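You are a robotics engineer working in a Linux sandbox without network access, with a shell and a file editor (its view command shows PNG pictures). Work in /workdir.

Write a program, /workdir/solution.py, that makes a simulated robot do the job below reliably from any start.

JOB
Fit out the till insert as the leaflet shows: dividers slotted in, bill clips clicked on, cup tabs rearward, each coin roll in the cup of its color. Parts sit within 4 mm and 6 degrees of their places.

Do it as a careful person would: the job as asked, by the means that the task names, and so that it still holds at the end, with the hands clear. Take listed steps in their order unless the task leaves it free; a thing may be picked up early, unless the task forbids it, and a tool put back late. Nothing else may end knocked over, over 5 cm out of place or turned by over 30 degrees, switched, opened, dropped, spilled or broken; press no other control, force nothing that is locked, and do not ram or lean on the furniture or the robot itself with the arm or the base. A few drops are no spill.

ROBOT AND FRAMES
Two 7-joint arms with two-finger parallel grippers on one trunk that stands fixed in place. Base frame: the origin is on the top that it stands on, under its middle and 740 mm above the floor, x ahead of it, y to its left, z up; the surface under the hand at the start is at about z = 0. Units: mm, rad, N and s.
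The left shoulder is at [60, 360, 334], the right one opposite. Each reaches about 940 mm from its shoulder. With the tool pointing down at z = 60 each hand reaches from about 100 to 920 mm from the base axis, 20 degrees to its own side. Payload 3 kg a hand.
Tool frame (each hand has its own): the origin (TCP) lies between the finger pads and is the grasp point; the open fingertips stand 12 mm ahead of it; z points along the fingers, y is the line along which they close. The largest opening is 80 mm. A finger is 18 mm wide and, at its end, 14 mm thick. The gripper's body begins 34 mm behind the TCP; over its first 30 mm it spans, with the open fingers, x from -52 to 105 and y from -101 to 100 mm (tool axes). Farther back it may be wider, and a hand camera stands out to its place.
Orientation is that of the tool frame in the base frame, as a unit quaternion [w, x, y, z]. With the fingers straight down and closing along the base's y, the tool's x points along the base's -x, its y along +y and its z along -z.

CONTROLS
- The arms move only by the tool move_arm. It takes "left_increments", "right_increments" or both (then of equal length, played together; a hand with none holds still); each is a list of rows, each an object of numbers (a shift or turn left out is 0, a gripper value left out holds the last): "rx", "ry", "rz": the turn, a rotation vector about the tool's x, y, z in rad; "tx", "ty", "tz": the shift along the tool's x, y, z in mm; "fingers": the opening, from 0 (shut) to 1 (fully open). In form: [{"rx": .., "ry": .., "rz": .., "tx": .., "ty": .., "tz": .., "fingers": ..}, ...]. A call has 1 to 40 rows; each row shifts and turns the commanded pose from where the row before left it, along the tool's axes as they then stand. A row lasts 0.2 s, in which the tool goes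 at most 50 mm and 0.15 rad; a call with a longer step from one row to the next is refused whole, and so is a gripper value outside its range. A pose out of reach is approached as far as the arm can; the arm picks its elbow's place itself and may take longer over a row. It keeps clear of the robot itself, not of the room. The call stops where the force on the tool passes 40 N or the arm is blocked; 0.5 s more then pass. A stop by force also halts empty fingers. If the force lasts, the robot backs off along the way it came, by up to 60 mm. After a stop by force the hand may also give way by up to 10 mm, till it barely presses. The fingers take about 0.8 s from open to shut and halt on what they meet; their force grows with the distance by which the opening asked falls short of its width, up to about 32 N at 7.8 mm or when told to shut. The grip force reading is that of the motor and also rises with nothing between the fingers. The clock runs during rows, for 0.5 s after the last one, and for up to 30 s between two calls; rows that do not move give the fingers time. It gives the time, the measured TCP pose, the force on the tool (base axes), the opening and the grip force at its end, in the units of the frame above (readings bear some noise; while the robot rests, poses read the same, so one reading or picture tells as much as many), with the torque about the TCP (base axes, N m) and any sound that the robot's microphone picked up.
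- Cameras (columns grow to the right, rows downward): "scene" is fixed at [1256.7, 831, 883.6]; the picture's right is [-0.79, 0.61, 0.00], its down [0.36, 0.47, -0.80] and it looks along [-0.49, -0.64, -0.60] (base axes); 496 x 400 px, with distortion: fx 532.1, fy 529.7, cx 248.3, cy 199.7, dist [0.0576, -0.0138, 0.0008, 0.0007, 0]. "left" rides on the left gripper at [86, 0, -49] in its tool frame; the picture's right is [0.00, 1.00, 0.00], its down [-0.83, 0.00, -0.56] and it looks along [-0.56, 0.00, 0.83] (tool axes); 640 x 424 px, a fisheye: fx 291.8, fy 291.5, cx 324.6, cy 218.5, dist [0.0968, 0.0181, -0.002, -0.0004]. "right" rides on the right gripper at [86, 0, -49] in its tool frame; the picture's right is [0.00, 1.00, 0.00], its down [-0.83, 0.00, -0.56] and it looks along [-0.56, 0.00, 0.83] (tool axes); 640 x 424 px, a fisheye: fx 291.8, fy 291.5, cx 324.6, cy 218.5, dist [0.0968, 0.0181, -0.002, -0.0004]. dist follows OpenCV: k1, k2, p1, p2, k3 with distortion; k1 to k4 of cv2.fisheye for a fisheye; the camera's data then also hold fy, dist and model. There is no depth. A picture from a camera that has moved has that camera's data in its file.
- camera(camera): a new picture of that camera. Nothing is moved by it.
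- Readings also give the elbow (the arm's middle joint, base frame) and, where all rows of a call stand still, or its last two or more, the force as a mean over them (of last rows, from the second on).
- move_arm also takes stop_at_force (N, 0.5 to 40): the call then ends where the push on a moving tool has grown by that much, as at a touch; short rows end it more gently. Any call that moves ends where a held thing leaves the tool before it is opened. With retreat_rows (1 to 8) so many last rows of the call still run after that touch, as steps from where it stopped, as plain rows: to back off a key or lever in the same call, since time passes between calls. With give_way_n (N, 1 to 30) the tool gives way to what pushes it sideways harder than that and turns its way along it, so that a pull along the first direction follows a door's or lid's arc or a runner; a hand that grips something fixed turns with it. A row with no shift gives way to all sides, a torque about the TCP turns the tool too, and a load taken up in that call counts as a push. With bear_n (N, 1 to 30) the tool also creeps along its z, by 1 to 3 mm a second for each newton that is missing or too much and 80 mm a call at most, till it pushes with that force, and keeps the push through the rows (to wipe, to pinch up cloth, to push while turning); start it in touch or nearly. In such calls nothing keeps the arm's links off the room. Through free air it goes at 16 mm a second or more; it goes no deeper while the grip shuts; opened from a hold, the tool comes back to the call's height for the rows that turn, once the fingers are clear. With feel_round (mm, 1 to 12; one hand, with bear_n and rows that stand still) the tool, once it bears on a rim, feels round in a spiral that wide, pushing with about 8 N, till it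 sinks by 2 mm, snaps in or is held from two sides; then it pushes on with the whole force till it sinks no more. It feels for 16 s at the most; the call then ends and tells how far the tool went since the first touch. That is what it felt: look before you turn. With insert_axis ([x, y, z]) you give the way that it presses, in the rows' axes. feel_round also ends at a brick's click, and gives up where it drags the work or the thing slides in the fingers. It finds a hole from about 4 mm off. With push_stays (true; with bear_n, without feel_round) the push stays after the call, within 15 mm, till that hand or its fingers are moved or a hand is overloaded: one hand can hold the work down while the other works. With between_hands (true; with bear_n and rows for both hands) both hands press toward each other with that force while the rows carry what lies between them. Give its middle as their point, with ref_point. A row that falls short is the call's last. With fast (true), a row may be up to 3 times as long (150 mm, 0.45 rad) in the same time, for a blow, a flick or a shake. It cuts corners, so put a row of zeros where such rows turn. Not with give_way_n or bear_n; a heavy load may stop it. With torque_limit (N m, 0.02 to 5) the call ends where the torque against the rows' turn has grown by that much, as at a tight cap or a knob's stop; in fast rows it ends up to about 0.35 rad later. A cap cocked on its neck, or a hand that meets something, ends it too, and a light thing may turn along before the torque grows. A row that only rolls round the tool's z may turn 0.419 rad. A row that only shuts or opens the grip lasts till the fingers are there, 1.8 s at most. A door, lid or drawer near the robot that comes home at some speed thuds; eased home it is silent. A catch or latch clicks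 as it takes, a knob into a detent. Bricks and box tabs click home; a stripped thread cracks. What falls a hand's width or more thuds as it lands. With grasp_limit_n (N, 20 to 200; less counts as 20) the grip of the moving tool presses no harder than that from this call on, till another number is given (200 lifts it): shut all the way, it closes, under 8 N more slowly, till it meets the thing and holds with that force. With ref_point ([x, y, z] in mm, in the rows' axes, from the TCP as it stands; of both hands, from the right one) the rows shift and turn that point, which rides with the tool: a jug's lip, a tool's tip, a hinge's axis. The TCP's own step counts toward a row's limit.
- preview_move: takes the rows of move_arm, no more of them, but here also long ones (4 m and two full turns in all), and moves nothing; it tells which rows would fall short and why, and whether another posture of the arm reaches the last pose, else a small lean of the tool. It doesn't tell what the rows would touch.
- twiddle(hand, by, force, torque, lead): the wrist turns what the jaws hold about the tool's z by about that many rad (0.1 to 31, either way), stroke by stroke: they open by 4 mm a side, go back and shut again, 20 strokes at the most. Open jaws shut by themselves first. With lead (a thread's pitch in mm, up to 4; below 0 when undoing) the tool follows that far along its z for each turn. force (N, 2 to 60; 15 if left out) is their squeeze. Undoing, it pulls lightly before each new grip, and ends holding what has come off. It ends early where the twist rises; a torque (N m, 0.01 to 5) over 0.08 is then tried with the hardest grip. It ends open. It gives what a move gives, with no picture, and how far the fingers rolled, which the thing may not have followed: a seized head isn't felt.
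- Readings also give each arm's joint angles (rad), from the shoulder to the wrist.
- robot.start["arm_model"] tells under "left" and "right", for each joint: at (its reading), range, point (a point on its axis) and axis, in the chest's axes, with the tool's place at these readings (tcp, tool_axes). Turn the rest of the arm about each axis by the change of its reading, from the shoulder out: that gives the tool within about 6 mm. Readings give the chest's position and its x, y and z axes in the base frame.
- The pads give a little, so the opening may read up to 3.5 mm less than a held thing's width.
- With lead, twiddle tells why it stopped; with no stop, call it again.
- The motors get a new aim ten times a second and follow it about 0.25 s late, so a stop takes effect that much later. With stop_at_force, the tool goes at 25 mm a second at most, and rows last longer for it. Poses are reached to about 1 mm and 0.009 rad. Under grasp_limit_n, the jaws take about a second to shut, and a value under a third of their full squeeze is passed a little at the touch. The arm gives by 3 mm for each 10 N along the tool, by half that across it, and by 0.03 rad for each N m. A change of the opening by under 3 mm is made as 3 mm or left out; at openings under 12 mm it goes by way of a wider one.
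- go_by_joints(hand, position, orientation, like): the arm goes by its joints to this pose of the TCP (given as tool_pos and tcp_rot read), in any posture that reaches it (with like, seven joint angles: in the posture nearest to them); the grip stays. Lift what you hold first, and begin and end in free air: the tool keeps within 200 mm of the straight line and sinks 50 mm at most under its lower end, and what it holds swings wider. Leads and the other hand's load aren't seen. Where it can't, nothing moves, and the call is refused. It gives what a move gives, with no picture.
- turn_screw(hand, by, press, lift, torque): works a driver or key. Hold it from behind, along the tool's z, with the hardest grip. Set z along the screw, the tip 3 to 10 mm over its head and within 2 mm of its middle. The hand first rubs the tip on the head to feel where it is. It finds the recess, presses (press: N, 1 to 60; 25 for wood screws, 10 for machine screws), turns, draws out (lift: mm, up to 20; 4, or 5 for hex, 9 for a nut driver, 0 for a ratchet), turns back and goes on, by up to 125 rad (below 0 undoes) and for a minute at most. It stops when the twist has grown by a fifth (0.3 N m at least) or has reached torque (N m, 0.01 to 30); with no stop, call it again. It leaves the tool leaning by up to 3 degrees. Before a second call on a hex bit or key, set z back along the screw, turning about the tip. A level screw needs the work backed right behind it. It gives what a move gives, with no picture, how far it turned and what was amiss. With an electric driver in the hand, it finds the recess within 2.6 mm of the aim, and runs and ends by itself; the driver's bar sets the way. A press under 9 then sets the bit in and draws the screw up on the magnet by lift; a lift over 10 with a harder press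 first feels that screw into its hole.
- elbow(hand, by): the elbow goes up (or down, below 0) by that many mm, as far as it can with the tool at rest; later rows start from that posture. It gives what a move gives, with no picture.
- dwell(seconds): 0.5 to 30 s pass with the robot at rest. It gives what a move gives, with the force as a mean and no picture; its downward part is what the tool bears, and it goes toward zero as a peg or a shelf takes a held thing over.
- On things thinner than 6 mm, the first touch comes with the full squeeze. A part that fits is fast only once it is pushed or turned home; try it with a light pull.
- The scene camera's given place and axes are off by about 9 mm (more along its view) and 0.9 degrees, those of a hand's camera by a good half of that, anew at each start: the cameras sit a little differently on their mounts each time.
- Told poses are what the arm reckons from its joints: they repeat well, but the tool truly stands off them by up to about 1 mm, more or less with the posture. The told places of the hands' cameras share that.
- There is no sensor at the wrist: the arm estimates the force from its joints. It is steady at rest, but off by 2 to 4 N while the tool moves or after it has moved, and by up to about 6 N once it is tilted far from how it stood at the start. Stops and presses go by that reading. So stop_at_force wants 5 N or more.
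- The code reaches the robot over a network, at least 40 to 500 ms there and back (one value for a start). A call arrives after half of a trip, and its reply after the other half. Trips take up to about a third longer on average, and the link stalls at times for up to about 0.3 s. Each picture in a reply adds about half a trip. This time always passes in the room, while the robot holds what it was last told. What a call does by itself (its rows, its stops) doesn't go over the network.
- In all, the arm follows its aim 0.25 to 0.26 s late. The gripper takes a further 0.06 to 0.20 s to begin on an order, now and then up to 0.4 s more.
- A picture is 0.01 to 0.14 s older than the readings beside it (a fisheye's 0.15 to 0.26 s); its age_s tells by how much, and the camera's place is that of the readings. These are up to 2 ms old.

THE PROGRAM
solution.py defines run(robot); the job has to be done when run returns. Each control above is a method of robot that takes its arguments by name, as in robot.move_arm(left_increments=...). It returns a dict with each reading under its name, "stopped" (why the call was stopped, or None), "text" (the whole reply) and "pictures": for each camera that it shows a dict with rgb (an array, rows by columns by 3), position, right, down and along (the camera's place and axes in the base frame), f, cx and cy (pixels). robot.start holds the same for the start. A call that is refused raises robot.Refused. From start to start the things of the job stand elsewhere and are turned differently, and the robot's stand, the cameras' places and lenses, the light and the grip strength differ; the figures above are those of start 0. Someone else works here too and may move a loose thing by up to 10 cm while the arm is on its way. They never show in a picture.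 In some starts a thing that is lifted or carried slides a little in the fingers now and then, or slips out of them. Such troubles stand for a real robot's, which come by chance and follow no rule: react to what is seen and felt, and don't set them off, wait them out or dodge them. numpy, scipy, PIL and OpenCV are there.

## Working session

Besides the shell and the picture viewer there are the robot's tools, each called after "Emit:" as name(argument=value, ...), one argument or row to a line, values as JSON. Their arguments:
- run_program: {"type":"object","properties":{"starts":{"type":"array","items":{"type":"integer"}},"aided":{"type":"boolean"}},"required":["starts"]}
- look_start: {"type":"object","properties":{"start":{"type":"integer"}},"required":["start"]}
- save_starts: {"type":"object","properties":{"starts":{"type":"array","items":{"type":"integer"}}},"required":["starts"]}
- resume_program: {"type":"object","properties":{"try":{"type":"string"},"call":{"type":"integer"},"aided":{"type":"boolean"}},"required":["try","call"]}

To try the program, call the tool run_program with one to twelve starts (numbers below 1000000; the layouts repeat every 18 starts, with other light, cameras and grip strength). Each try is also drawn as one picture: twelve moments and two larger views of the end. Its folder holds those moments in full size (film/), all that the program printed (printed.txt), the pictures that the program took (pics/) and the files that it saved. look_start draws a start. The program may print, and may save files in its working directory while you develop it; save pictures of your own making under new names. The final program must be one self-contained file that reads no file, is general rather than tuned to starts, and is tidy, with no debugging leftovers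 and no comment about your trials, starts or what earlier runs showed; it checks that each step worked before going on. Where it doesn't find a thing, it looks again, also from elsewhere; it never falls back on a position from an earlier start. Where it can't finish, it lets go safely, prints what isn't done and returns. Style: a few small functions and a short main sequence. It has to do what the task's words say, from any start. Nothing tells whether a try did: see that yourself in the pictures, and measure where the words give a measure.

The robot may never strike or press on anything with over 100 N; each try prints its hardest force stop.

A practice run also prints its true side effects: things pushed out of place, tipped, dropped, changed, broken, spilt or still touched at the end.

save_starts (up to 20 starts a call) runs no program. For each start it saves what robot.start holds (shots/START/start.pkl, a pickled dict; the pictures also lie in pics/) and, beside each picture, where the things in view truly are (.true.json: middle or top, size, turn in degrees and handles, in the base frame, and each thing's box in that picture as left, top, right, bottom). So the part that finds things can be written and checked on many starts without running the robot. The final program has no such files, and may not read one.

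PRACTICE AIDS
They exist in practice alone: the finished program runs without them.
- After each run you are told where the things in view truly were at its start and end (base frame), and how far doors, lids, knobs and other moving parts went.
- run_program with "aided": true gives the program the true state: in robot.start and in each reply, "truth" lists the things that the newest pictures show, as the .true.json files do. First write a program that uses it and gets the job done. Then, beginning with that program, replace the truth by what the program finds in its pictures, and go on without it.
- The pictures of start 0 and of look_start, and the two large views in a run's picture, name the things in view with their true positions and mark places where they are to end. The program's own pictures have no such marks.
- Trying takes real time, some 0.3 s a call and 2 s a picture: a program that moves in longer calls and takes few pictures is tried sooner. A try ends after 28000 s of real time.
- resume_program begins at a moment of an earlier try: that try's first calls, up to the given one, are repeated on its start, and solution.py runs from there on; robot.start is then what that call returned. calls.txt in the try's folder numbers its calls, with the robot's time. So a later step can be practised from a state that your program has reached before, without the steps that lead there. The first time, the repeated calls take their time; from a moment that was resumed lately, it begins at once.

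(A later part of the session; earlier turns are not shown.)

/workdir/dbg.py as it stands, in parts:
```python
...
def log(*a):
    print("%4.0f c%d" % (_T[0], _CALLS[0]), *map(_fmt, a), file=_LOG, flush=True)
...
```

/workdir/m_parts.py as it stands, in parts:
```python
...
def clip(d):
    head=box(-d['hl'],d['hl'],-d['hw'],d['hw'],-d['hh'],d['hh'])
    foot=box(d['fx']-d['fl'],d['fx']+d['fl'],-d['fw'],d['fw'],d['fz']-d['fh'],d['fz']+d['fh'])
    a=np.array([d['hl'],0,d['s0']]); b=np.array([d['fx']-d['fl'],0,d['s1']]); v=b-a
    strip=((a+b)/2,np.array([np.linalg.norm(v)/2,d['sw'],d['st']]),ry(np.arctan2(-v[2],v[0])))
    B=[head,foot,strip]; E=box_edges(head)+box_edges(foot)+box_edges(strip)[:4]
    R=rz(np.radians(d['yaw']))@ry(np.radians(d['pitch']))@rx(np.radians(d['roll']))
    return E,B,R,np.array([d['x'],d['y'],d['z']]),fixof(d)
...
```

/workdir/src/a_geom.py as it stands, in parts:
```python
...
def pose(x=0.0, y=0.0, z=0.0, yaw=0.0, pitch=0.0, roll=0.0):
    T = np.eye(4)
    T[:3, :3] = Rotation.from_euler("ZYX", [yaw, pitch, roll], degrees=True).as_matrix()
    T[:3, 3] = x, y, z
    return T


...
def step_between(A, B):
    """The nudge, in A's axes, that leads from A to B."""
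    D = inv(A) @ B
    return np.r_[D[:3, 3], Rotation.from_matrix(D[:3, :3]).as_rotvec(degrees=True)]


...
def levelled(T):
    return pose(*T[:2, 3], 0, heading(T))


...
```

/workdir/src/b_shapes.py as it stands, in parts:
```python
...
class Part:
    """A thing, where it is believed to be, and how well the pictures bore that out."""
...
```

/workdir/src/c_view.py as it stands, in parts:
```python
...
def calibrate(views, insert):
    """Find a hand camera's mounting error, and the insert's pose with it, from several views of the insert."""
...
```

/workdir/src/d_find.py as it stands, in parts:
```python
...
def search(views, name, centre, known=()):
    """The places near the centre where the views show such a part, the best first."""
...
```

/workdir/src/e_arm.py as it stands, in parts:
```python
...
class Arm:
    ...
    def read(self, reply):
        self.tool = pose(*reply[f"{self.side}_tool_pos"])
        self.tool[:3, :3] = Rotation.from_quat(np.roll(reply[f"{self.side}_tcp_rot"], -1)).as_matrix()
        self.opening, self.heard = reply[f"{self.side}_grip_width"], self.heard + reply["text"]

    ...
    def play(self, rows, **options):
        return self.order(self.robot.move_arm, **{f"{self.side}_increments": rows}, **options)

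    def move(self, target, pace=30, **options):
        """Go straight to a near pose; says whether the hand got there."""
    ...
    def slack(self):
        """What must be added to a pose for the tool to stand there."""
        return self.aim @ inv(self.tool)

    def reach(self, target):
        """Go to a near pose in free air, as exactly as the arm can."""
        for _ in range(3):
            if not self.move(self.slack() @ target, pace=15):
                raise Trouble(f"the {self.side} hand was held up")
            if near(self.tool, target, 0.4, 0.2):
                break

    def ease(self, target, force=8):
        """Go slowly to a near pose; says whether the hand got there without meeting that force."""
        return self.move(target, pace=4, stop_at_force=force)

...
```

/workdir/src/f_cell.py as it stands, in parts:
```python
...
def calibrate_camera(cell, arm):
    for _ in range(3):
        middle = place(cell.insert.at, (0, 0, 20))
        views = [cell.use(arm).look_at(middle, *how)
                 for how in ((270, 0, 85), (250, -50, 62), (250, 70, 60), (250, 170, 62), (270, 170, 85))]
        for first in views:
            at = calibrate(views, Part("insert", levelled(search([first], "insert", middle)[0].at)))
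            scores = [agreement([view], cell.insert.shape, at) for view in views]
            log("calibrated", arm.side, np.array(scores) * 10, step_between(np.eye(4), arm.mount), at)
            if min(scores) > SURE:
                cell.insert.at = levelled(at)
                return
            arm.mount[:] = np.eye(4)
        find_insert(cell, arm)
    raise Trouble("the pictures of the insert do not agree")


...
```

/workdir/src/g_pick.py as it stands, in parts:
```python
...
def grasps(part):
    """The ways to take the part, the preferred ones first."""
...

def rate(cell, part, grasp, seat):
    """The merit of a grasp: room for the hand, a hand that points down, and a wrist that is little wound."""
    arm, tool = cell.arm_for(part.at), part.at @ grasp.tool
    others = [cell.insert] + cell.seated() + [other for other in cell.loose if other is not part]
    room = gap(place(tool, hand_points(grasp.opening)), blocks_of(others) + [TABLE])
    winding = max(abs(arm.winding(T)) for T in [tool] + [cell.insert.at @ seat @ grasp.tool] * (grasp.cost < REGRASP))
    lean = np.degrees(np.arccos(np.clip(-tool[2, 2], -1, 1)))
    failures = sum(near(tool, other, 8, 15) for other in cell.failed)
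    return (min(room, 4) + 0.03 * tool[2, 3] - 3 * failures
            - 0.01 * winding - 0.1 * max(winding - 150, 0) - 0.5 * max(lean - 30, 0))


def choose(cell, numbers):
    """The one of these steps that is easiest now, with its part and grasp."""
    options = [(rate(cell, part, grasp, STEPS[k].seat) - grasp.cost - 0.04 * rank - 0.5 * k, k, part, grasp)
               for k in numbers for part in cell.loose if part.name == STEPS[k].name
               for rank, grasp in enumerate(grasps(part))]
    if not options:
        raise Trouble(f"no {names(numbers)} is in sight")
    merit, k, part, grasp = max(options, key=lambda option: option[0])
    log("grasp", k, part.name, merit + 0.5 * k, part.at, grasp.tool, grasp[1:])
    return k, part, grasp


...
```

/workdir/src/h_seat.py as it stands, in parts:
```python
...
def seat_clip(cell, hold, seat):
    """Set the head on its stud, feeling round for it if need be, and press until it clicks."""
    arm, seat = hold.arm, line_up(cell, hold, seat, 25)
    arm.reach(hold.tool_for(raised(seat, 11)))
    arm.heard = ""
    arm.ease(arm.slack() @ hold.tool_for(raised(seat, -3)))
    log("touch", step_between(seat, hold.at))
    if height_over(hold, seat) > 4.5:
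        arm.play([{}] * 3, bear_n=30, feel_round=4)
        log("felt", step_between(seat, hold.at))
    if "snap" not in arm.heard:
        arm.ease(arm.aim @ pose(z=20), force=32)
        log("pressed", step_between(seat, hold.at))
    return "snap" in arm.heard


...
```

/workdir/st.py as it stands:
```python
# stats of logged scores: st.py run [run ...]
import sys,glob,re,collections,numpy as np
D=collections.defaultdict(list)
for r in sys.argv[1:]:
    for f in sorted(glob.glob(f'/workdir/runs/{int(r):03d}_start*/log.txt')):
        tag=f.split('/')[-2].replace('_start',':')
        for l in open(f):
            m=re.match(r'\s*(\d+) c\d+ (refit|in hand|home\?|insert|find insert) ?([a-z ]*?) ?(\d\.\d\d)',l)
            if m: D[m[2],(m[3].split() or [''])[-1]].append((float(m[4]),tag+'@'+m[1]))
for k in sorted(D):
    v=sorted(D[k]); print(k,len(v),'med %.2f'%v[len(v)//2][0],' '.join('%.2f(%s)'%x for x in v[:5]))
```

```bash
cd /workdir && python3 - <<'EOF'
import re
def sub(f, a, b):
    s = open(f).read()
    assert s.count(a) == 1, (f, a, s.count(a))
    open(f, "w").write(s.replace(a, b))
sub("src/f_cell.py", """        for first in views:
            at = calibrate(views, Part("insert", levelled(search([first], "insert", middle)[0].at)))
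""", """        for guess in itertools.chain([cell.insert], (search([view], "insert", middle)[0] for view in views)):
            at = calibrate(views, Part("insert", levelled(guess.at)))
""")
sub("src/g_pick.py", """               for rank, grasp in enumerate(grasps(part))]
""", """               for rank, grasp in enumerate(grasps(part)) if lean(part.at @ grasp.tool) < 40]
""")
sub("src/g_pick.py", """    lean = np.degrees(np.arccos(np.clip(-tool[2, 2], -1, 1)))
""", "")
sub("src/g_pick.py", "0.5 * max(lean - 30, 0))", "0.5 * max(lean(tool) - 30, 0))")
sub("src/g_pick.py", """def rate(cell""", """def lean(tool):
    return np.degrees(np.arccos(np.clip(-tool[2, 2], -1, 1)))


def rate(cell""")
sub("src/e_arm.py", "if not self.move(self.slack() @ target, pace=15):", "if not self.ease(self.slack() @ target, force=12):")
sub("src/h_seat.py", """        arm.ease(arm.aim @ pose(z=20), force=32)
        log("pressed", step_between(seat, hold.at))
""", """        arm.play([{}] * 8, bear_n=30)
        log("pressed", step_between(seat, hold.at), "snap" in arm.heard)
    if "snap" not in arm.heard:
        arm.ease(arm.aim @ pose(z=20), force=32)
        log("pressed again", step_between(seat, hold.at))
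""")
EOF
./build.sh dbg.py; cat lg.sh; grep -h -A3 " touch " runs/02[0-2]*/log.txt | head -60
```

```text
1237 solution.py
#!/bin/bash
# lg.sh run start from_time to_time
f=$(ls -d /workdir/runs/$(printf %03d $1)_start$2)/log.txt
awk -v a=$3 -v b=$4 '$1>=a && $1<=b' $f | sed -E 's/stopped in row ([0-9]+) \((left|right) hand\): the force on the tool changed by as much as was asked; the commanded pose now lies on the row.s line, as far along as the tool got/TOUCH r\1/g; s/ time: .*//; s/ +/ /g' | awk '/ kept /{printf " #%s", $4; next} {printf "\n%s", substr($0,1,'${W:-170}')}'; echo
 365 c229 touch [0.2 0.1 6.5 0.2 -0.0 0.0]
 372 c230       .. move_arm stopped in row 3 (right hand): it sank and bears again, or is held from two sides; the commanded pose is now the measured one the right tool went since the first touch: [1.9, 0.6, -1.1] / heard: snap / stopped in row 3 (right hand): it sank and bears again, or is held from two sides; the commanded pose is now the measured one
 372 c230 felt [2.3 1.2 1.0 -0.0 0.8 0.0]
 383 c237       truth long divider [513.0, 17.0, 22.0] 93.00 0
--
 446 c285 touch [0.6 0.1 2.2 0.2 0.3 0.2]
 448 c286       .. move_arm stopped in row 5 (right hand): the force on the tool changed by as much as was asked; the commanded pose now lies on the row's line, as far along as the tool got heard: snap / stopped in row 5 (right hand): the force on the tool changed by as much as was asked; the commanded pose now lies on the row's line, as far along as the tool got
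 448 c286 pressed [0.5 -0.2 0.7 -0.0 0.5 0.3]
 459 c293       truth bill clip [385.0, 11.0, 29.0] 93.00 0
--
 534 c344 touch [-0.5 0.4 8.4 -0.2 -0.0 -0.3]
 537 c345       .. move_arm stopped in row 3 (right hand): it sank and bears again, or is held from two sides; the commanded pose is now the measured one the right tool went since the first touch: [1.0, -1.1, -6.9] / heard: snap / stopped in row 3 (right hand): it sank and bears again, or is held from two sides; the commanded pose is now the measured one
 537 c345 felt [0.8 -0.9 1.3 -0.1 0.6 0.1]
 547 c352       truth bill clip [380.0, 87.0, 29.0] 93.00 0
--
 386 c207 touch [0.2 0.3 6.7 0.2 0.1 -0.5]
 390 c208       .. move_arm stopped in row 3 (left hand): it sank and bears again, or is held from two sides; the commanded pose is now the measured one the left tool went since the first touch: [-2.7, 1.2, -6.8] / heard: snap / stopped in row 3 (left hand): it sank and bears again, or is held from two sides; the commanded pose is now the measured one
 390 c208 felt [-2.2 1.2 -0.1 0.2 -0.4 -0.4]
 402 c215       truth bill clip [424.0, -21.0, 29.0] 89.00 0
--
 485 c266 touch [0.7 0.1 4.3 -0.1 -0.2 -0.2]
 487 c267       .. move_arm stopped in row 6 (right hand): the force on the tool changed by as much as was asked; the commanded pose now lies on the row's line, as far along as the tool got heard: snap / stopped in row 6 (right hand): the force on the tool changed by as much as was asked; the commanded pose now lies on the row's line, as far along as the tool got
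 487 c267 pressed [0.1 -0.3 2.3 0.0 0.3 -0.2]
 498 c274       truth short divider [470.0, 16.0, 22.0] 179.00 0
--
 578 c324 touch [-0.2 -0.0 7.5 0.1 0.2 -0.0]
 580 c325       .. move_arm stopped in row 3 (right hand): it sank and bears again, or is held from two sides; the commanded pose is now the measured one the right tool went since the first touch: [-0.8, -1.1, -6.0] / heard: snap / stopped in row 3 (right hand): it sank and bears again, or is held from two sides; the commanded pose is now the measured one
 580 c325 felt [-0.6 -1.2 1.4 0.1 1.0 0.2]
 592 c332       truth bill clip [427.0, 133.0, 29.0] 89.00 0
--
 372 c207 touch [-0.6 -0.1 8.5 0.0 0.1 0.3]
 377 c208       .. move_arm stopped in row 3 (left hand): it sank and bears again, or is held from two sides; the commanded pose is now the measured one the left tool went since the first touch: [1.4, 2.1, -6.9] / heard: snap / stopped in row 3 (left hand): it sank and bears again, or is held from two sides; the commanded pose is now the measured one
 377 c208 felt [1.2 1.8 1.6 0.0 0.4 0.3]
 388 c215       truth short divider [486.0, -66.0, 22.0] 1.00 0
--
 573 c305 touch [0.5 0.4 1.4 0.0 -0.1 0.1]
 575 c306       .. move_arm stopped in row 6 (right hand): the force on the tool changed by as much as was asked; the commanded pose now lies on the row's line, as far along as the tool got heard: snap / stops so far: 1, the hardest at 40 N / stopped in row 6 (right hand): the force on the tool changed by as much as was asked; the commanded pose now lies on the row's line, as far along as the tool got
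 575 c306 pressed [0.6 -0.3 -2.0 0.0 -0.3 0.2]
 577 c307       .. move_arm None stops so far: 1, the hardest at 40 N
--
 631 c341 touch [0.9 0.3 2.5 -0.3 0.1 -0.0]
 633 c342       .. move_arm stopped in row 6 (left hand): the force on the tool changed by as much as was asked; the commanded pose now lies on the row's line, as far along as the tool got heard: snap / stops so far: 1, the hardest at 40 N / stopped in row 6 (left hand): the force on the tool changed by as much as was asked; the commanded pose now lies on the row's line, as far along as the tool got
 633 c342 pressed [0.6 0.1 0.9 -0.1 0.0 -0.0]
 635 c343       .. move_arm None stops so far: 1, the hardest at 40 N
--
 406 c207 touch [0.8 0.1 3.1 -0.4 -0.3 0.0]
 408 c208       .. move_arm stopped in row 6 (left hand): the force on the tool changed by as much as was asked; the commanded pose now lies on the row's line, as far along as the tool got heard: snap / stopped in row 6 (left hand): the force on the tool changed by as much as was asked; the commanded pose now lies on the row's line, as far along as the tool got
 408 c208 pressed [-0.3 0.5 -0.6 -0.1 0.1 0.0]
 420 c215       truth long divider [556.0, 63.0, 22.0] 89.00 0
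--
 466 c240 touch [0.5 -0.0 5.4 0.1 0.1 0.1]
 473 c241       .. move_arm stopped in row 3 (left hand): it sank and bears again, or is held from two sides; the commanded pose is now the measured one the left tool went since the first touch: [-1.6, 3.4, -1.2] / heard: snap / stopped in row 3 (left hand): it sank and bears again, or is held from two sides; the commanded pose is now the measured one
 473 c241 felt [-0.9 3.0 0.5 -0.4 0.3 -0.5]
 486 c248       truth till insert [512.0, 67.0, 22.0] 88.00 0
--
 651 c318 touch [0.3 -0.4 8.1 0.1 0.0 0.0]
 660 c319       .. move_arm stopped in row 3 (right hand): it sank and bears again, or is held from two sides; the commanded pose is now the measured one the right tool went since the first touch: [1.1, -1.3, -1.3] / heard: snap / stopped in row 3 (right hand): it sank and bears again, or is held from two sides; the commanded pose is now the measured one
 660 c319 felt [2.6 -1.5 1.2 0.3 0.7 0.6]
 671 c326       truth bill clip [429.0, 146.0, 29.0] 89.00 0
--
```

Emit:
run_program(
  starts=[22,26,29,30,33,34],
  aided=true,
)

```text
start 22: the program ran to its end; ended at 982 s after 592 calls; force stops 0; side effects: none; picture: runs/023_start22/film.png
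truly, at the start (base frame, mm): till insert middle [504.0, 50.0, 22.0], turned 91.0 degrees; long divider middle [413.0, 340.0, 22.0], turned 90.0 degrees; short divider middle [570.0, 228.0, 22.0], turned 180.0 degrees; short divider middle [570.0, 268.0, 22.0], turned 180.0 degrees; nickel cup middle [609.0, -239.0, 31.0], turned 82.0 degrees; nickel roll middle [489.0, -143.0, 15.0], turned 86.0 degrees; dime cup middle [603.0, -327.0, 31.0], turned 85.0 degrees; dime roll middle [490.0, 440.0, 13.0], turned 90.0 degrees; quarter cup middle [473.0, -319.0, 31.0], turned 88.0 degrees; quarter roll middle [482.0, 353.0, 16.0], turned -169.0 degrees; dollar cup middle [479.0, -231.0, 31.0], turned 91.0 degrees; dollar roll middle [619.0, -151.0, 18.0], turned 86.0 degrees; bill clip middle [606.0, 325.0, 27.0], turned 90.0 degrees; bill clip middle [606.0, 383.0, 27.0], turned 90.0 degrees; bill clip middle [639.0, 544.0, 10.0], turned 17.0 degrees; divider tray middle [530.0, 340.0, 17.0], turned 90.0 degrees
truly, at the end (base frame, mm): till insert middle [504.0, 51.0, 22.0], turned 91.0 degrees; long divider middle [546.0, 52.0, 22.0], turned 91.0 degrees; short divider middle [463.0, 89.0, 22.0], turned -179.0 degrees; short divider middle [464.0, 11.0, 22.0], turned -179.0 degrees; nickel cup middle [600.0, -34.0, 31.0], turned 91.0 degrees; nickel roll middle [603.0, -34.0, 19.0], turned 91.0 degrees; dime cup middle [600.0, 25.0, 31.0], turned 91.0 degrees; dime roll middle [600.0, 24.0, 18.0], turned 91.0 degrees; quarter cup middle [599.0, 82.0, 31.0], turned 91.0 degrees; quarter roll middle [598.0, 82.0, 20.0], turned -90.0 degrees; dollar cup middle [597.0, 140.0, 31.0], turned 91.0 degrees; dollar roll middle [597.0, 140.0, 22.0], turned 91.0 degrees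; bill clip middle [419.0, -28.0, 29.0], turned 91.0 degrees; bill clip middle [418.0, 49.0, 29.0], turned 91.0 degrees; bill clip middle [416.0, 126.0, 29.0], turned 91.0 degrees; divider tray middle [530.0, 340.0, 17.0], turned 90.0 degrees
Done.
VERDICT divider x3 0.7mm 0deg; cup x4 1.4mm 0deg; roll x4 2.5mm 1deg; clip x3 1.1mm 0deg;

start 26: the program ran to its end; ended at 870 s after 573 calls; force stops 0; side effects: none; picture: runs/023_start26/film.png
truly, at the start (base frame, mm): till insert middle [506.0, 54.0, 22.0], turned 89.0 degrees; long divider middle [429.0, 336.0, 22.0], turned 93.0 degrees; short divider middle [592.0, 232.0, 22.0], turned -177.0 degrees; short divider middle [590.0, 272.0, 22.0], turned -177.0 degrees; nickel cup middle [595.0, -237.0, 31.0], turned 86.0 degrees; nickel roll middle [470.0, -148.0, 15.0], turned 90.0 degrees; dime cup middle [595.0, -325.0, 31.0], turned 89.0 degrees; dime roll middle [501.0, 440.0, 13.0], turned 93.0 degrees; quarter cup middle [465.0, -325.0, 31.0], turned 92.0 degrees; quarter roll middle [504.0, 380.0, 16.0], turned 93.0 degrees; dollar cup middle [466.0, -220.0, 31.0], turned -96.0 degrees; dollar roll middle [569.0, -149.0, 18.0], turned 108.0 degrees; bill clip middle [622.0, 331.0, 27.0], turned 93.0 degrees; bill clip middle [619.0, 389.0, 27.0], turned 93.0 degrees; bill clip middle [617.0, 447.0, 27.0], turned 93.0 degrees; coin cup tray middle [530.0, -240.0, 6.0], turned 90.0 degrees
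truly, at the end (base frame, mm): till insert middle [504.0, 56.0, 22.0], turned 89.0 degrees; long divider middle [546.0, 55.0, 22.0], turned 89.0 degrees; short divider middle [463.0, 18.0, 22.0], turned 179.0 degrees; short divider middle [465.0, 95.0, 22.0], turned 179.0 degrees; nickel cup middle [598.0, -32.0, 31.0], turned 89.0 degrees; nickel roll middle [598.0, -34.0, 19.0], turned 89.0 degrees; dime cup middle [598.0, 24.0, 31.0], turned 89.0 degrees; dime roll middle [598.0, 24.0, 18.0], turned 89.0 degrees; quarter cup middle [600.0, 82.0, 31.0], turned 89.0 degrees; quarter roll middle [600.0, 83.0, 20.0], turned 89.0 degrees; dollar cup middle [601.0, 140.0, 31.0], turned 89.0 degrees; dollar roll middle [602.0, 141.0, 22.0], turned 89.0 degrees; bill clip middle [417.0, -20.0, 29.0], turned 89.0 degrees; bill clip middle [418.0, 57.0, 29.0], turned 89.0 degrees; bill clip middle [419.0, 135.0, 29.0], turned 90.0 degrees; divider tray middle [546.0, 342.0, 17.0], turned 93.0 degrees
Done.
VERDICT divider x3 1.4mm 0deg; cup x4 1.4mm 0deg; roll x4 1.6mm 0deg; clip x3 0.5mm 1deg;

start 29: the program ran to its end; ended at 1096 s after 589 calls; force stops 0; side effects: none; picture: runs/023_start29/film.png
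truly, at the start (base frame, mm): till insert middle [509.0, 51.0, 22.0], turned 91.0 degrees; long divider middle [428.0, 363.0, 22.0], turned 87.0 degrees; short divider middle [581.0, 245.0, 22.0], turned 177.0 degrees; short divider middle [583.0, 284.0, 22.0], turned 177.0 degrees; nickel cup middle [603.0, -239.0, 31.0], turned 84.0 degrees; nickel roll middle [482.0, -145.0, 15.0], turned 88.0 degrees; dime cup middle [600.0, -327.0, 31.0], turned 87.0 degrees; dime roll middle [510.0, 460.0, 13.0], turned 87.0 degrees; quarter cup middle [438.0, -324.0, 31.0], turned -11.0 degrees; quarter roll middle [508.0, 400.0, 16.0], turned 87.0 degrees; dollar cup middle [473.0, -234.0, 31.0], turned 93.0 degrees; dollar roll middle [612.0, -151.0, 18.0], turned 88.0 degrees; bill clip middle [621.0, 340.0, 27.0], turned 87.0 degrees; bill clip middle [623.0, 398.0, 27.0], turned 87.0 degrees; bill clip middle [631.0, 459.0, 16.0], turned 71.0 degrees; divider tray middle [546.0, 358.0, 17.0], turned 87.0 degrees
truly, at the end (base frame, mm): till insert middle [506.0, 52.0, 22.0], turned 91.0 degrees; long divider middle [549.0, 53.0, 22.0], turned 91.0 degrees; short divider middle [465.0, 90.0, 22.0], turned -179.0 degrees; short divider middle [467.0, 12.0, 22.0], turned -179.0 degrees; nickel cup middle [603.0, -33.0, 31.0], turned 91.0 degrees; nickel roll middle [603.0, -33.0, 19.0], turned -88.0 degrees; dime cup middle [602.0, 26.0, 31.0], turned 92.0 degrees; dime roll middle [603.0, 24.0, 18.0], turned 91.0 degrees; quarter cup middle [600.0, 82.0, 31.0], turned 92.0 degrees; quarter roll middle [600.0, 83.0, 20.0], turned 91.0 degrees; dollar cup middle [599.0, 142.0, 31.0], turned 92.0 degrees; dollar roll middle [600.0, 142.0, 22.0], turned 92.0 degrees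; bill clip middle [422.0, -27.0, 29.0], turned 92.0 degrees; bill clip middle [420.0, 50.0, 29.0], turned 92.0 degrees; bill clip middle [418.0, 127.0, 29.0], turned 91.0 degrees; divider tray middle [546.0, 356.0, 17.0], turned 87.0 degrees
Done.
VERDICT divider x3 1.5mm 0deg; cup x4 1.4mm 1deg; roll x4 1.8mm 1deg; clip x3 1.1mm 1deg;

start 30: the program ran to its end; ended at 1169 s after 616 calls; force stops 0; side effects: none; picture: runs/023_start30/film.png
truly, at the start (base frame, mm): till insert middle [524.0, -50.0, 22.0], turned 90.0 degrees; long divider middle [434.0, 230.0, 22.0], turned 90.0 degrees; short divider middle [592.0, 118.0, 22.0], turned 180.0 degrees; short divider middle [592.0, 158.0, 22.0], turned 180.0 degrees; nickel cup middle [595.0, -337.0, 31.0], turned 86.0 degrees; nickel roll middle [496.0, -276.0, 15.0], turned 83.0 degrees; dime cup middle [595.0, -425.0, 31.0], turned 89.0 degrees; dime roll middle [512.0, 330.0, 13.0], turned 90.0 degrees; quarter cup middle [465.0, -425.0, 31.0], turned 92.0 degrees; quarter roll middle [512.0, 270.0, 16.0], turned 90.0 degrees; dollar cup middle [465.0, -337.0, 31.0], turned 95.0 degrees; dollar roll middle [600.0, -248.0, 18.0], turned 90.0 degrees; bill clip middle [627.0, 215.0, 27.0], turned 90.0 degrees; bill clip middle [627.0, 273.0, 27.0], turned 90.0 degrees; bill clip middle [559.0, 366.0, 12.0], turned -4.0 degrees; divider tray middle [552.0, 230.0, 17.0], turned 90.0 degrees
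truly, at the end (base frame, mm): till insert middle [525.0, -49.0, 22.0], turned 90.0 degrees; long divider middle [567.0, -50.0, 22.0], turned 90.0 degrees; short divider middle [485.0, -11.0, 22.0], turned 180.0 degrees; short divider middle [485.0, -88.0, 22.0], turned 0.0 degrees; nickel cup middle [620.0, -136.0, 31.0], turned 90.0 degrees; nickel roll middle [622.0, -137.0, 19.0], turned -90.0 degrees; dime cup middle [621.0, -77.0, 31.0], turned 90.0 degrees; dime roll middle [620.0, -77.0, 18.0], turned 91.0 degrees; quarter cup middle [620.0, -21.0, 31.0], turned 90.0 degrees; quarter roll middle [620.0, -21.0, 21.0], turned 90.0 degrees; dollar cup middle [621.0, 39.0, 31.0], turned 90.0 degrees; dollar roll middle [623.0, 38.0, 22.0], turned 90.0 degrees; bill clip middle [439.0, -126.0, 29.0], turned 90.0 degrees; bill clip middle [439.0, -48.0, 29.0], turned 90.0 degrees; bill clip middle [440.0, 29.0, 29.0], turned 90.0 degrees; coin cup tray middle [530.0, -340.0, 6.0], turned 90.0 degrees
Trying again: the clip is not in the hand.
Done.
VERDICT divider x3 1.2mm 0deg; cup x4 1.4mm 0deg; roll x4 3.1mm 1deg; clip x3 1.2mm 0deg;

start 33: the program ran to its end; ended at 1034 s after 620 calls; force stops 0; side effects: none; picture: runs/023_start33/film.png
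truly, at the start (base frame, mm): till insert middle [512.0, 48.0, 22.0], turned 90.0 degrees; long divider middle [440.0, 359.0, 22.0], turned 83.0 degrees; short divider middle [583.0, 229.0, 22.0], turned 173.0 degrees; short divider middle [588.0, 269.0, 22.0], turned 173.0 degrees; nickel cup middle [615.0, -220.0, 31.0], turned 44.0 degrees; nickel roll middle [469.0, -142.0, 15.0], turned 90.0 degrees; dime cup middle [594.0, -319.0, 31.0], turned 89.0 degrees; dime roll middle [544.0, 471.0, 13.0], turned -90.0 degrees; quarter cup middle [464.0, -319.0, 31.0], turned 92.0 degrees; quarter roll middle [523.0, 332.0, 16.0], turned 58.0 degrees; dollar cup middle [464.0, -231.0, 31.0], turned 95.0 degrees; dollar roll middle [599.0, -142.0, 18.0], turned 90.0 degrees; bill clip middle [630.0, 321.0, 27.0], turned 83.0 degrees; bill clip middle [637.0, 379.0, 27.0], turned 83.0 degrees; bill clip middle [644.0, 437.0, 27.0], turned 83.0 degrees; coin cup tray middle [529.0, -234.0, 6.0], turned 90.0 degrees
truly, at the end (base frame, mm): till insert middle [509.0, 49.0, 22.0], turned 90.0 degrees; long divider middle [551.0, 49.0, 22.0], turned 90.0 degrees; short divider middle [470.0, 88.0, 22.0], turned 180.0 degrees; short divider middle [469.0, 10.0, 22.0], turned 180.0 degrees; nickel cup middle [604.0, -38.0, 31.0], turned 90.0 degrees; nickel roll middle [605.0, -38.0, 19.0], turned 90.0 degrees; dime cup middle [604.0, 20.0, 31.0], turned 90.0 degrees; dime roll middle [604.0, 20.0, 17.0], turned -90.0 degrees; quarter cup middle [603.0, 78.0, 31.0], turned 90.0 degrees; quarter roll middle [604.0, 77.0, 21.0], turned 90.0 degrees; dollar cup middle [604.0, 136.0, 31.0], turned 90.0 degrees; dollar roll middle [605.0, 136.0, 22.0], turned 90.0 degrees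; bill clip middle [423.0, -28.0, 29.0], turned 90.0 degrees; bill clip middle [423.0, 50.0, 29.0], turned 90.0 degrees; bill clip middle [423.0, 127.0, 29.0], turned 90.0 degrees; divider tray middle [557.0, 346.0, 17.0], turned 83.0 degrees
Trying again: the blue roll is not in the hand.
Done.
VERDICT divider x3 2.0mm 0deg; cup x4 1.0mm 0deg; roll x4 2.3mm 0deg; clip x3 1.0mm 0deg;

start 34: the program ran to its end; ended at 1086 s after 589 calls; force stops 0; side effects: none; picture: runs/023_start34/film.png
truly, at the start (base frame, mm): till insert middle [507.0, 50.0, 22.0], turned 87.0 degrees; long divider middle [419.0, 340.0, 22.0], turned 89.0 degrees; short divider middle [575.0, 226.0, 22.0], turned 179.0 degrees; short divider middle [575.0, 266.0, 22.0], turned 179.0 degrees; nickel cup middle [647.0, -224.0, 31.0], turned 88.0 degrees; nickel roll middle [489.0, -149.0, 15.0], turned 88.0 degrees; dime cup middle [596.0, -317.0, 31.0], turned 31.0 degrees; dime roll middle [497.0, 439.0, 13.0], turned 89.0 degrees; quarter cup middle [478.0, -326.0, 31.0], turned 90.0 degrees; quarter roll middle [500.0, 354.0, 16.0], turned 39.0 degrees; dollar cup middle [481.0, -238.0, 31.0], turned 93.0 degrees; dollar roll middle [619.0, -153.0, 18.0], turned 88.0 degrees; bill clip middle [611.0, 322.0, 27.0], turned 89.0 degrees; bill clip middle [612.0, 380.0, 27.0], turned 89.0 degrees; bill clip middle [647.0, 436.0, 16.0], turned 36.0 degrees; divider tray middle [536.0, 338.0, 17.0], turned 89.0 degrees
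truly, at the end (base frame, mm): till insert middle [507.0, 50.0, 22.0], turned 87.0 degrees; long divider middle [549.0, 48.0, 22.0], turned 86.0 degrees; short divider middle [465.0, 14.0, 22.0], turned 177.0 degrees; short divider middle [470.0, 92.0, 22.0], turned 176.0 degrees; nickel cup middle [596.0, -43.0, 31.0], turned 86.0 degrees; nickel roll middle [599.0, -43.0, 19.0], turned 86.0 degrees; dime cup middle [600.0, 15.0, 31.0], turned 87.0 degrees; dime roll middle [600.0, 15.0, 17.0], turned 86.0 degrees; quarter cup middle [604.0, 73.0, 31.0], turned 87.0 degrees; quarter roll middle [603.0, 73.0, 21.0], turned 87.0 degrees; dollar cup middle [608.0, 130.0, 31.0], turned 86.0 degrees; dollar roll middle [606.0, 129.0, 22.0], turned -94.0 degrees; bill clip middle [417.0, -22.0, 29.0], turned 87.0 degrees; bill clip middle [421.0, 56.0, 29.0], turned 87.0 degrees; bill clip middle [426.0, 133.0, 29.0], turned 87.0 degrees; divider tray middle [536.0, 338.0, 17.0], turned 89.0 degrees
Done.
VERDICT divider x3 2.3mm 1deg; cup x4 2.5mm 1deg; roll x4 3.0mm 1deg; clip x3 1.5mm 0deg;
```

```bash
cd /workdir && grep -n TROUBLE runs/023_start3[03]/log.txt; t=$(grep TROUBLE runs/023_start30/log.txt | awk '{print $1}'); ./lg.sh 23 30 $((t-60)) $((t+200)) | grep -v "truth \(long\|short\|till\|.* cup\|.* roll\)"
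```

```text
runs/023_start30/log.txt:130: 388 c198 TROUBLE the clip is not in the hand
runs/023_start33/log.txt:268: 739 c441 TROUBLE the blue roll is not in the hand

 330 c161 in hand short divider 0.58 [-0.0 0.8 0.0 0.0 -0.0 -0.1] w 3.20 #23
 330 c161 insert 0.64 [0.1 0.5 0.4 0.1 -0.0 0.1] #24
 334 c164 insert 0.66 [-1.1 -0.5 0.4 0.1 -0.1 0.1] #25
 334 c164 in hand short divider 0.68 [0.4 -0.0 -1.3 0.0 -0.0 0.0] w 3.20 #26
 334 c164 in hand short divider 0.54 [-0.0 0.1 0.0 0.0 -0.0 -0.1] w 3.20 #27
 340 c168 stage (-2 25 11) True [-2.0 -0.7 30.8 -0.1 4.1 -0.1]
 341 c169 stage (2.30 25 11) True [1.0 -0.8 30.2 0.1 4.3 -0.0]
 342 c170 stage (2.30 23 0) True [1.6 -0.8 23.2 0.3 0.2 -0.0]
 344 c171 stage (1 18 0) True [0.7 -0.7 18.2 0.2 0.2 -0.0]
 346 c172 stage (0.50 -4 0) True [0.7 -0.5 0.2 0.3 0.1 -0.0]
 364 c183 insert 0.73 [0.2 -0.5 0.3 -0.0 0.1 -0.1] #28
 364 c183 home? short divider 0.78 [0.9 0.0 -0.1 0.7 0.1 -0.2] #29
 364 c183 grasp 3 clip 4.36 <580.4 216.6 44.0 | -0.3 0.7 0.5> <0.0 0.0 8.0 | -0.0 0.0 180.0> (34 20 0)
 371 c187 refit clip 0.85 [-0.0 0.3 -0.0 0.0 -0.7 0.2] #30
 378 c192 refit clip 0.70 [-0.2 -0.1 -0.8 -0.0 -0.1 0.0] #31
 386 c197 closed clip 19.10 [0.4 -0.2 -0.4 -0.1 0.2 -0.0]
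 388 c198 .. move_arm stopped in row 4 (left hand): the held thing left the tool; the commanded pose is now the measured one stopped in row 4 (left hand): the held thing 
 388 c198 TROUBLE the clip is not in the hand
 399 c204 truth bill clip [609.0, 216.0, 27.0] 91.00 0
 399 c204 find insert 0.62 <524.8 -50.2 0.5 | 0.3 -0.0 -0.0>
 417 c213 survey -290 clip
 417 c213 survey -290 tray (0.39 <531.0 -340.6 -9.1 | -179.8 0.1 -0.5>)
 417 c213 survey -290 blue cup (0.68 <594.2 -336.8 4.8 | -3.6 0.1 0.6>)
 417 c213 survey -290 green cup (0.67 <594.9 -425.2 4.5 | -0.7 0.3 -0.3>)
 417 c213 survey -290 orange cup (0.73 <465.2 -425.3 5.1 | 1.9 0.5 0.2>)
 417 c213 survey -290 grey cup (0.76 <465.0 -337.2 4.7 | 5.3 -0.4 0.4>) (0.35 <443.4 -53.4 0.9 | 1.2 0.8 0.1>)
 417 c213 survey -290 blue roll (0.81 <495.7 -275.8 15.3 | 172.7 0.8 0.0>)
 417 c213 survey -290 green roll
 417 c213 survey -290 orange roll
 417 c213 survey -290 grey roll (0.70 <599.5 -247.6 18.8 | -179.8 0.9 0.0>) (0.33 <601.4 -380.6 21.3 | 175.9 -0.5 0.0>) #32
 462 c224 survey 290 clip (0.74 <563.3 415.8 11.6 | -94.6 -18.7 0.7>) (0.70 <562.6 216.3 42.3 | 0.7 -0.2 1.2>) (0.68 <580.5 274.4 43.4 | -0.1 0.2 0.7>) (0.57 <563.0 411.6
 462 c224 survey 290 tray (0.62 <551.7 231.4 -1.2 | 0.1 -0.1 0.0>) (0.26 <543.5 222.6 -8.6 | 90.5 0.9 -0.6>)
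 462 c224 survey 290 green roll (0.81 <512.9 332.4 13.8 | 180.0 0.6 0.0>)
 462 c224 survey 290 orange roll (0.86 <512.8 271.4 16.6 | -180.0 0.1 0.0>) #33
 462 c224 grasp 3 clip 4.33 <562.6 216.3 42.3 | 0.7 -0.2 1.2> <0.0 0.0 8.0 | -0.0 0.0 180.0> (34 20 0)
 496 c228 refit clip 0.83 [-0.3 0.2 0.2 -0.0 -0.7 -0.1] #34
 503 c233 refit clip 0.82 [-0.3 -0.0 -0.4 -0.1 0.2 0.1] #35
 511 c238 closed clip 19.10 [0.6 -0.3 -0.4 0.1 0.2 0.5]
 525 c244 truth bill clip [438.0, -129.0, 49.0] 90.00 4
 525 c244 in hand clip 0.74 [-1.0 -0.8 1.1 -0.0 -3.1 0.3] w 19.10 #36
 525 c244 insert 0.65 [0.6 1.1 0.2 0.2 -0.0 -0.3] #37
 531 c248 .. move_arm TOUCH r4 TOUCH r4
 531 c248 touch [0.2 -1.5 6.7 -0.3 -0.0 -0.0]
 534 c249 .. move_arm stopped in row 3 (left hand): it sank and bears again, or is held from two sides; the commanded pose is now the measured one the left tool went sinc
 534 c249 felt [-1.7 0.4 0.0 0.1 -1.2 0.1]
 547 c256 truth bill clip [439.0, -127.0, 29.0] 90.00 0
 552 c259 insert 0.71 [0.5 0.2 0.3 0.0 0.1 0.0] #38
 552 c259 home? clip 0.70 [0.1 -0.1 0.9 -1.0 0.0 0.5] #39
 552 c259 grasp 4 clip 4.28 <580.5 274.4 43.4 | -0.1 0.2 0.7> <0.0 0.0 8.0 | -0.0 0.0 180.0> (34 20 0)
 559 c263 refit clip 0.77 [0.1 0.5 0.2 0.1 -0.1 -0.3] #40
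 567 c268 refit clip 0.65 [-0.3 -0.2 -0.6 0.0 0.1 0.1] #41
 575 c273 closed clip 19.10 [-0.3 0.6 0.4 -0.4 -0.1 -0.0]
 588 c279 truth bill clip [439.0, -49.0, 54.0] 90.00 0
 588 c279 in hand clip 0.73 [-0.6 -0.9 0.4 -0.0 0.1 0.3] w 19.10 #42
 588 c279 insert 0.66 [-0.2 0.1 0.3 0.1 -0.0 -0.0] #43
```

```bash
cd /workdir && t=$(grep TROUBLE runs/023_start33/log.txt | awk '{print $1}'); ./lg.sh 23 33 $((t-30)) $((t+100)) | grep -v "truth \(long\|short\|till\|.* cup\|bill\)"; python3 st.py 23
```

```text
 715 c425 insert 0.63 [-0.0 0.5 0.1 -0.1 0.1 0.1] #70
 715 c425 home? grey cup 0.75 [-0.0 -0.3 -0.3 -0.6 -0.1 0.0] #71
 715 c425 grasp 10 blue roll 3.63 <467.9 -141.2 15.4 | -179.7 -0.2 0.0> <0.0 0.0 8.0 | 180.0 0.0 180.0> (38.00 22.00 0)
 724 c430 refit blue roll 0.73 [0.2 -0.8 0.3 0.0 -0.2 0.3] #72
 731 c435 refit blue roll 0.79 [0.1 -0.0 0.4 0.0 -0.2 -0.1] #73
 737 c440 closed blue roll 21.30 [-0.2 -0.7 0.3 -0.2 0.1 0.4]
 739 c441 .. move_arm stopped in row 4 (right hand): the held thing left the tool; the commanded pose is now the measured one stopped in row 4 (right hand): the held thin
 739 c441 TROUBLE the blue roll is not in the hand
 751 c449 find insert 0.51 <507.9 50.0 0.3 | -0.1 0.4 0.0>
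 765 c458 survey -290 tray (0.35 <529.8 -233.6 -9.2 | 0.1 0.1 0.3>)
 765 c458 survey -290 blue roll (0.84 <467.1 -142.2 15.8 | 179.9 0.5 0.0>)
 765 c458 survey -290 green roll
 765 c458 survey -290 orange roll
 765 c458 survey -290 grey roll (0.70 <597.9 -141.3 18.3 | -180.0 0.1 0.0>) #74
 791 c468 survey 290 tray (0.68 <555.8 345.3 -1.2 | -6.9 0.1 -0.0>)
 791 c468 survey 290 green roll (0.76 <543.7 471.2 14.1 | -0.4 1.3 0.0>)
 791 c468 survey 290 orange roll (0.80 <523.2 332.4 17.0 | -32.3 -0.9 0.0>) (0.30 <620.4 80.0 18.8 | -2.7 0.7 0.0>) #75
 791 c468 grasp 10 blue roll 3.63 <467.1 -142.2 15.8 | 179.9 0.5 0.0> <0.0 0.0 8.0 | -0.0 0.0 180.0> (38.00 22.00 0)
 812 c474 refit blue roll 0.75 [0.6 -0.3 -0.0 -0.0 0.4 0.4] #76
 819 c479 refit blue roll 0.77 [-0.1 0.2 0.3 -0.0 0.2 -0.3] #77
 826 c484 closed blue roll 21.30 [-1.0 0.0 -0.4 -0.3 0.1 -0.1]
 837 c490 truth nickel roll [603.0, -37.0, 89.0] 90.00 7
 837 c490 in hand blue roll 0.67 [0.2 0.5 0.4 -0.0 0.2 0.1] w 21.30 #78
 837 c490 insert 0.50 [1.6 -0.9 -0.6 -0.0 0.1 -0.1] #79
('find insert', '') 8 med 0.69 0.49(023:22@6) 0.51(023:33@751) 0.62(023:30@399) 0.69(023:26@6) 0.69(023:29@7)
('home?', 'clip') 36 med 0.73 0.66(023:26@863) 0.68(023:26@863) 0.68(023:30@616) 0.69(023:26@863) 0.70(023:26@361)
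('home?', 'cup') 48 med 0.75 0.61(023:30@1161) 0.66(023:30@1161) 0.67(023:26@863) 0.68(023:33@1027) 0.69(023:26@863)
('home?', 'divider') 36 med 0.72 0.54(023:26@863) 0.58(023:26@863) 0.62(023:30@1161) 0.62(023:33@1027) 0.64(023:26@192)
('home?', 'roll') 48 med 0.59 0.33(023:34@1078) 0.43(023:26@863) 0.44(023:30@1161) 0.44(023:34@1067) 0.47(023:34@1078)
('in hand', 'clip') 21 med 0.77 0.72(023:29@537) 0.73(023:26@339) 0.73(023:30@588) 0.74(023:22@493) 0.74(023:30@525)
('in hand', 'cup') 24 med 0.76 0.56(023:30@890) 0.62(023:30@777) 0.67(023:22@630) 0.71(023:26@496) 0.71(023:26@543)
('in hand', 'divider') 54 med 0.68 0.49(023:30@189) 0.50(023:30@258) 0.52(023:33@181) 0.54(023:30@334) 0.58(023:30@330)
('in hand', 'roll') 24 med 0.63 0.52(023:26@838) 0.56(023:30@1129) 0.58(023:34@925) 0.59(023:30@1012) 0.59(023:34@1042)
('insert', '') 192 med 0.66 0.47(023:30@952) 0.48(023:34@806) 0.49(023:26@496) 0.49(023:26@640) 0.49(023:34@865)
('refit', 'clip') 44 med 0.78 0.65(023:30@567) 0.67(023:26@373) 0.68(023:26@430) 0.69(023:26@424) 0.69(023:34@516)
('refit', 'cup') 48 med 0.79 0.67(023:26@622) 0.69(023:30@870) 0.70(023:30@814) 0.70(023:30@862) 0.71(023:26@481)
('refit', 'divider') 36 med 0.80 0.70(023:30@164) 0.72(023:22@301) 0.75(023:22@237) 0.76(023:22@164) 0.76(023:22@171)
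('refit', 'roll') 50 med 0.74 0.62(023:34@1019) 0.63(023:29@966) 0.64(023:22@872) 0.65(023:34@960) 0.66(023:26@814)
```

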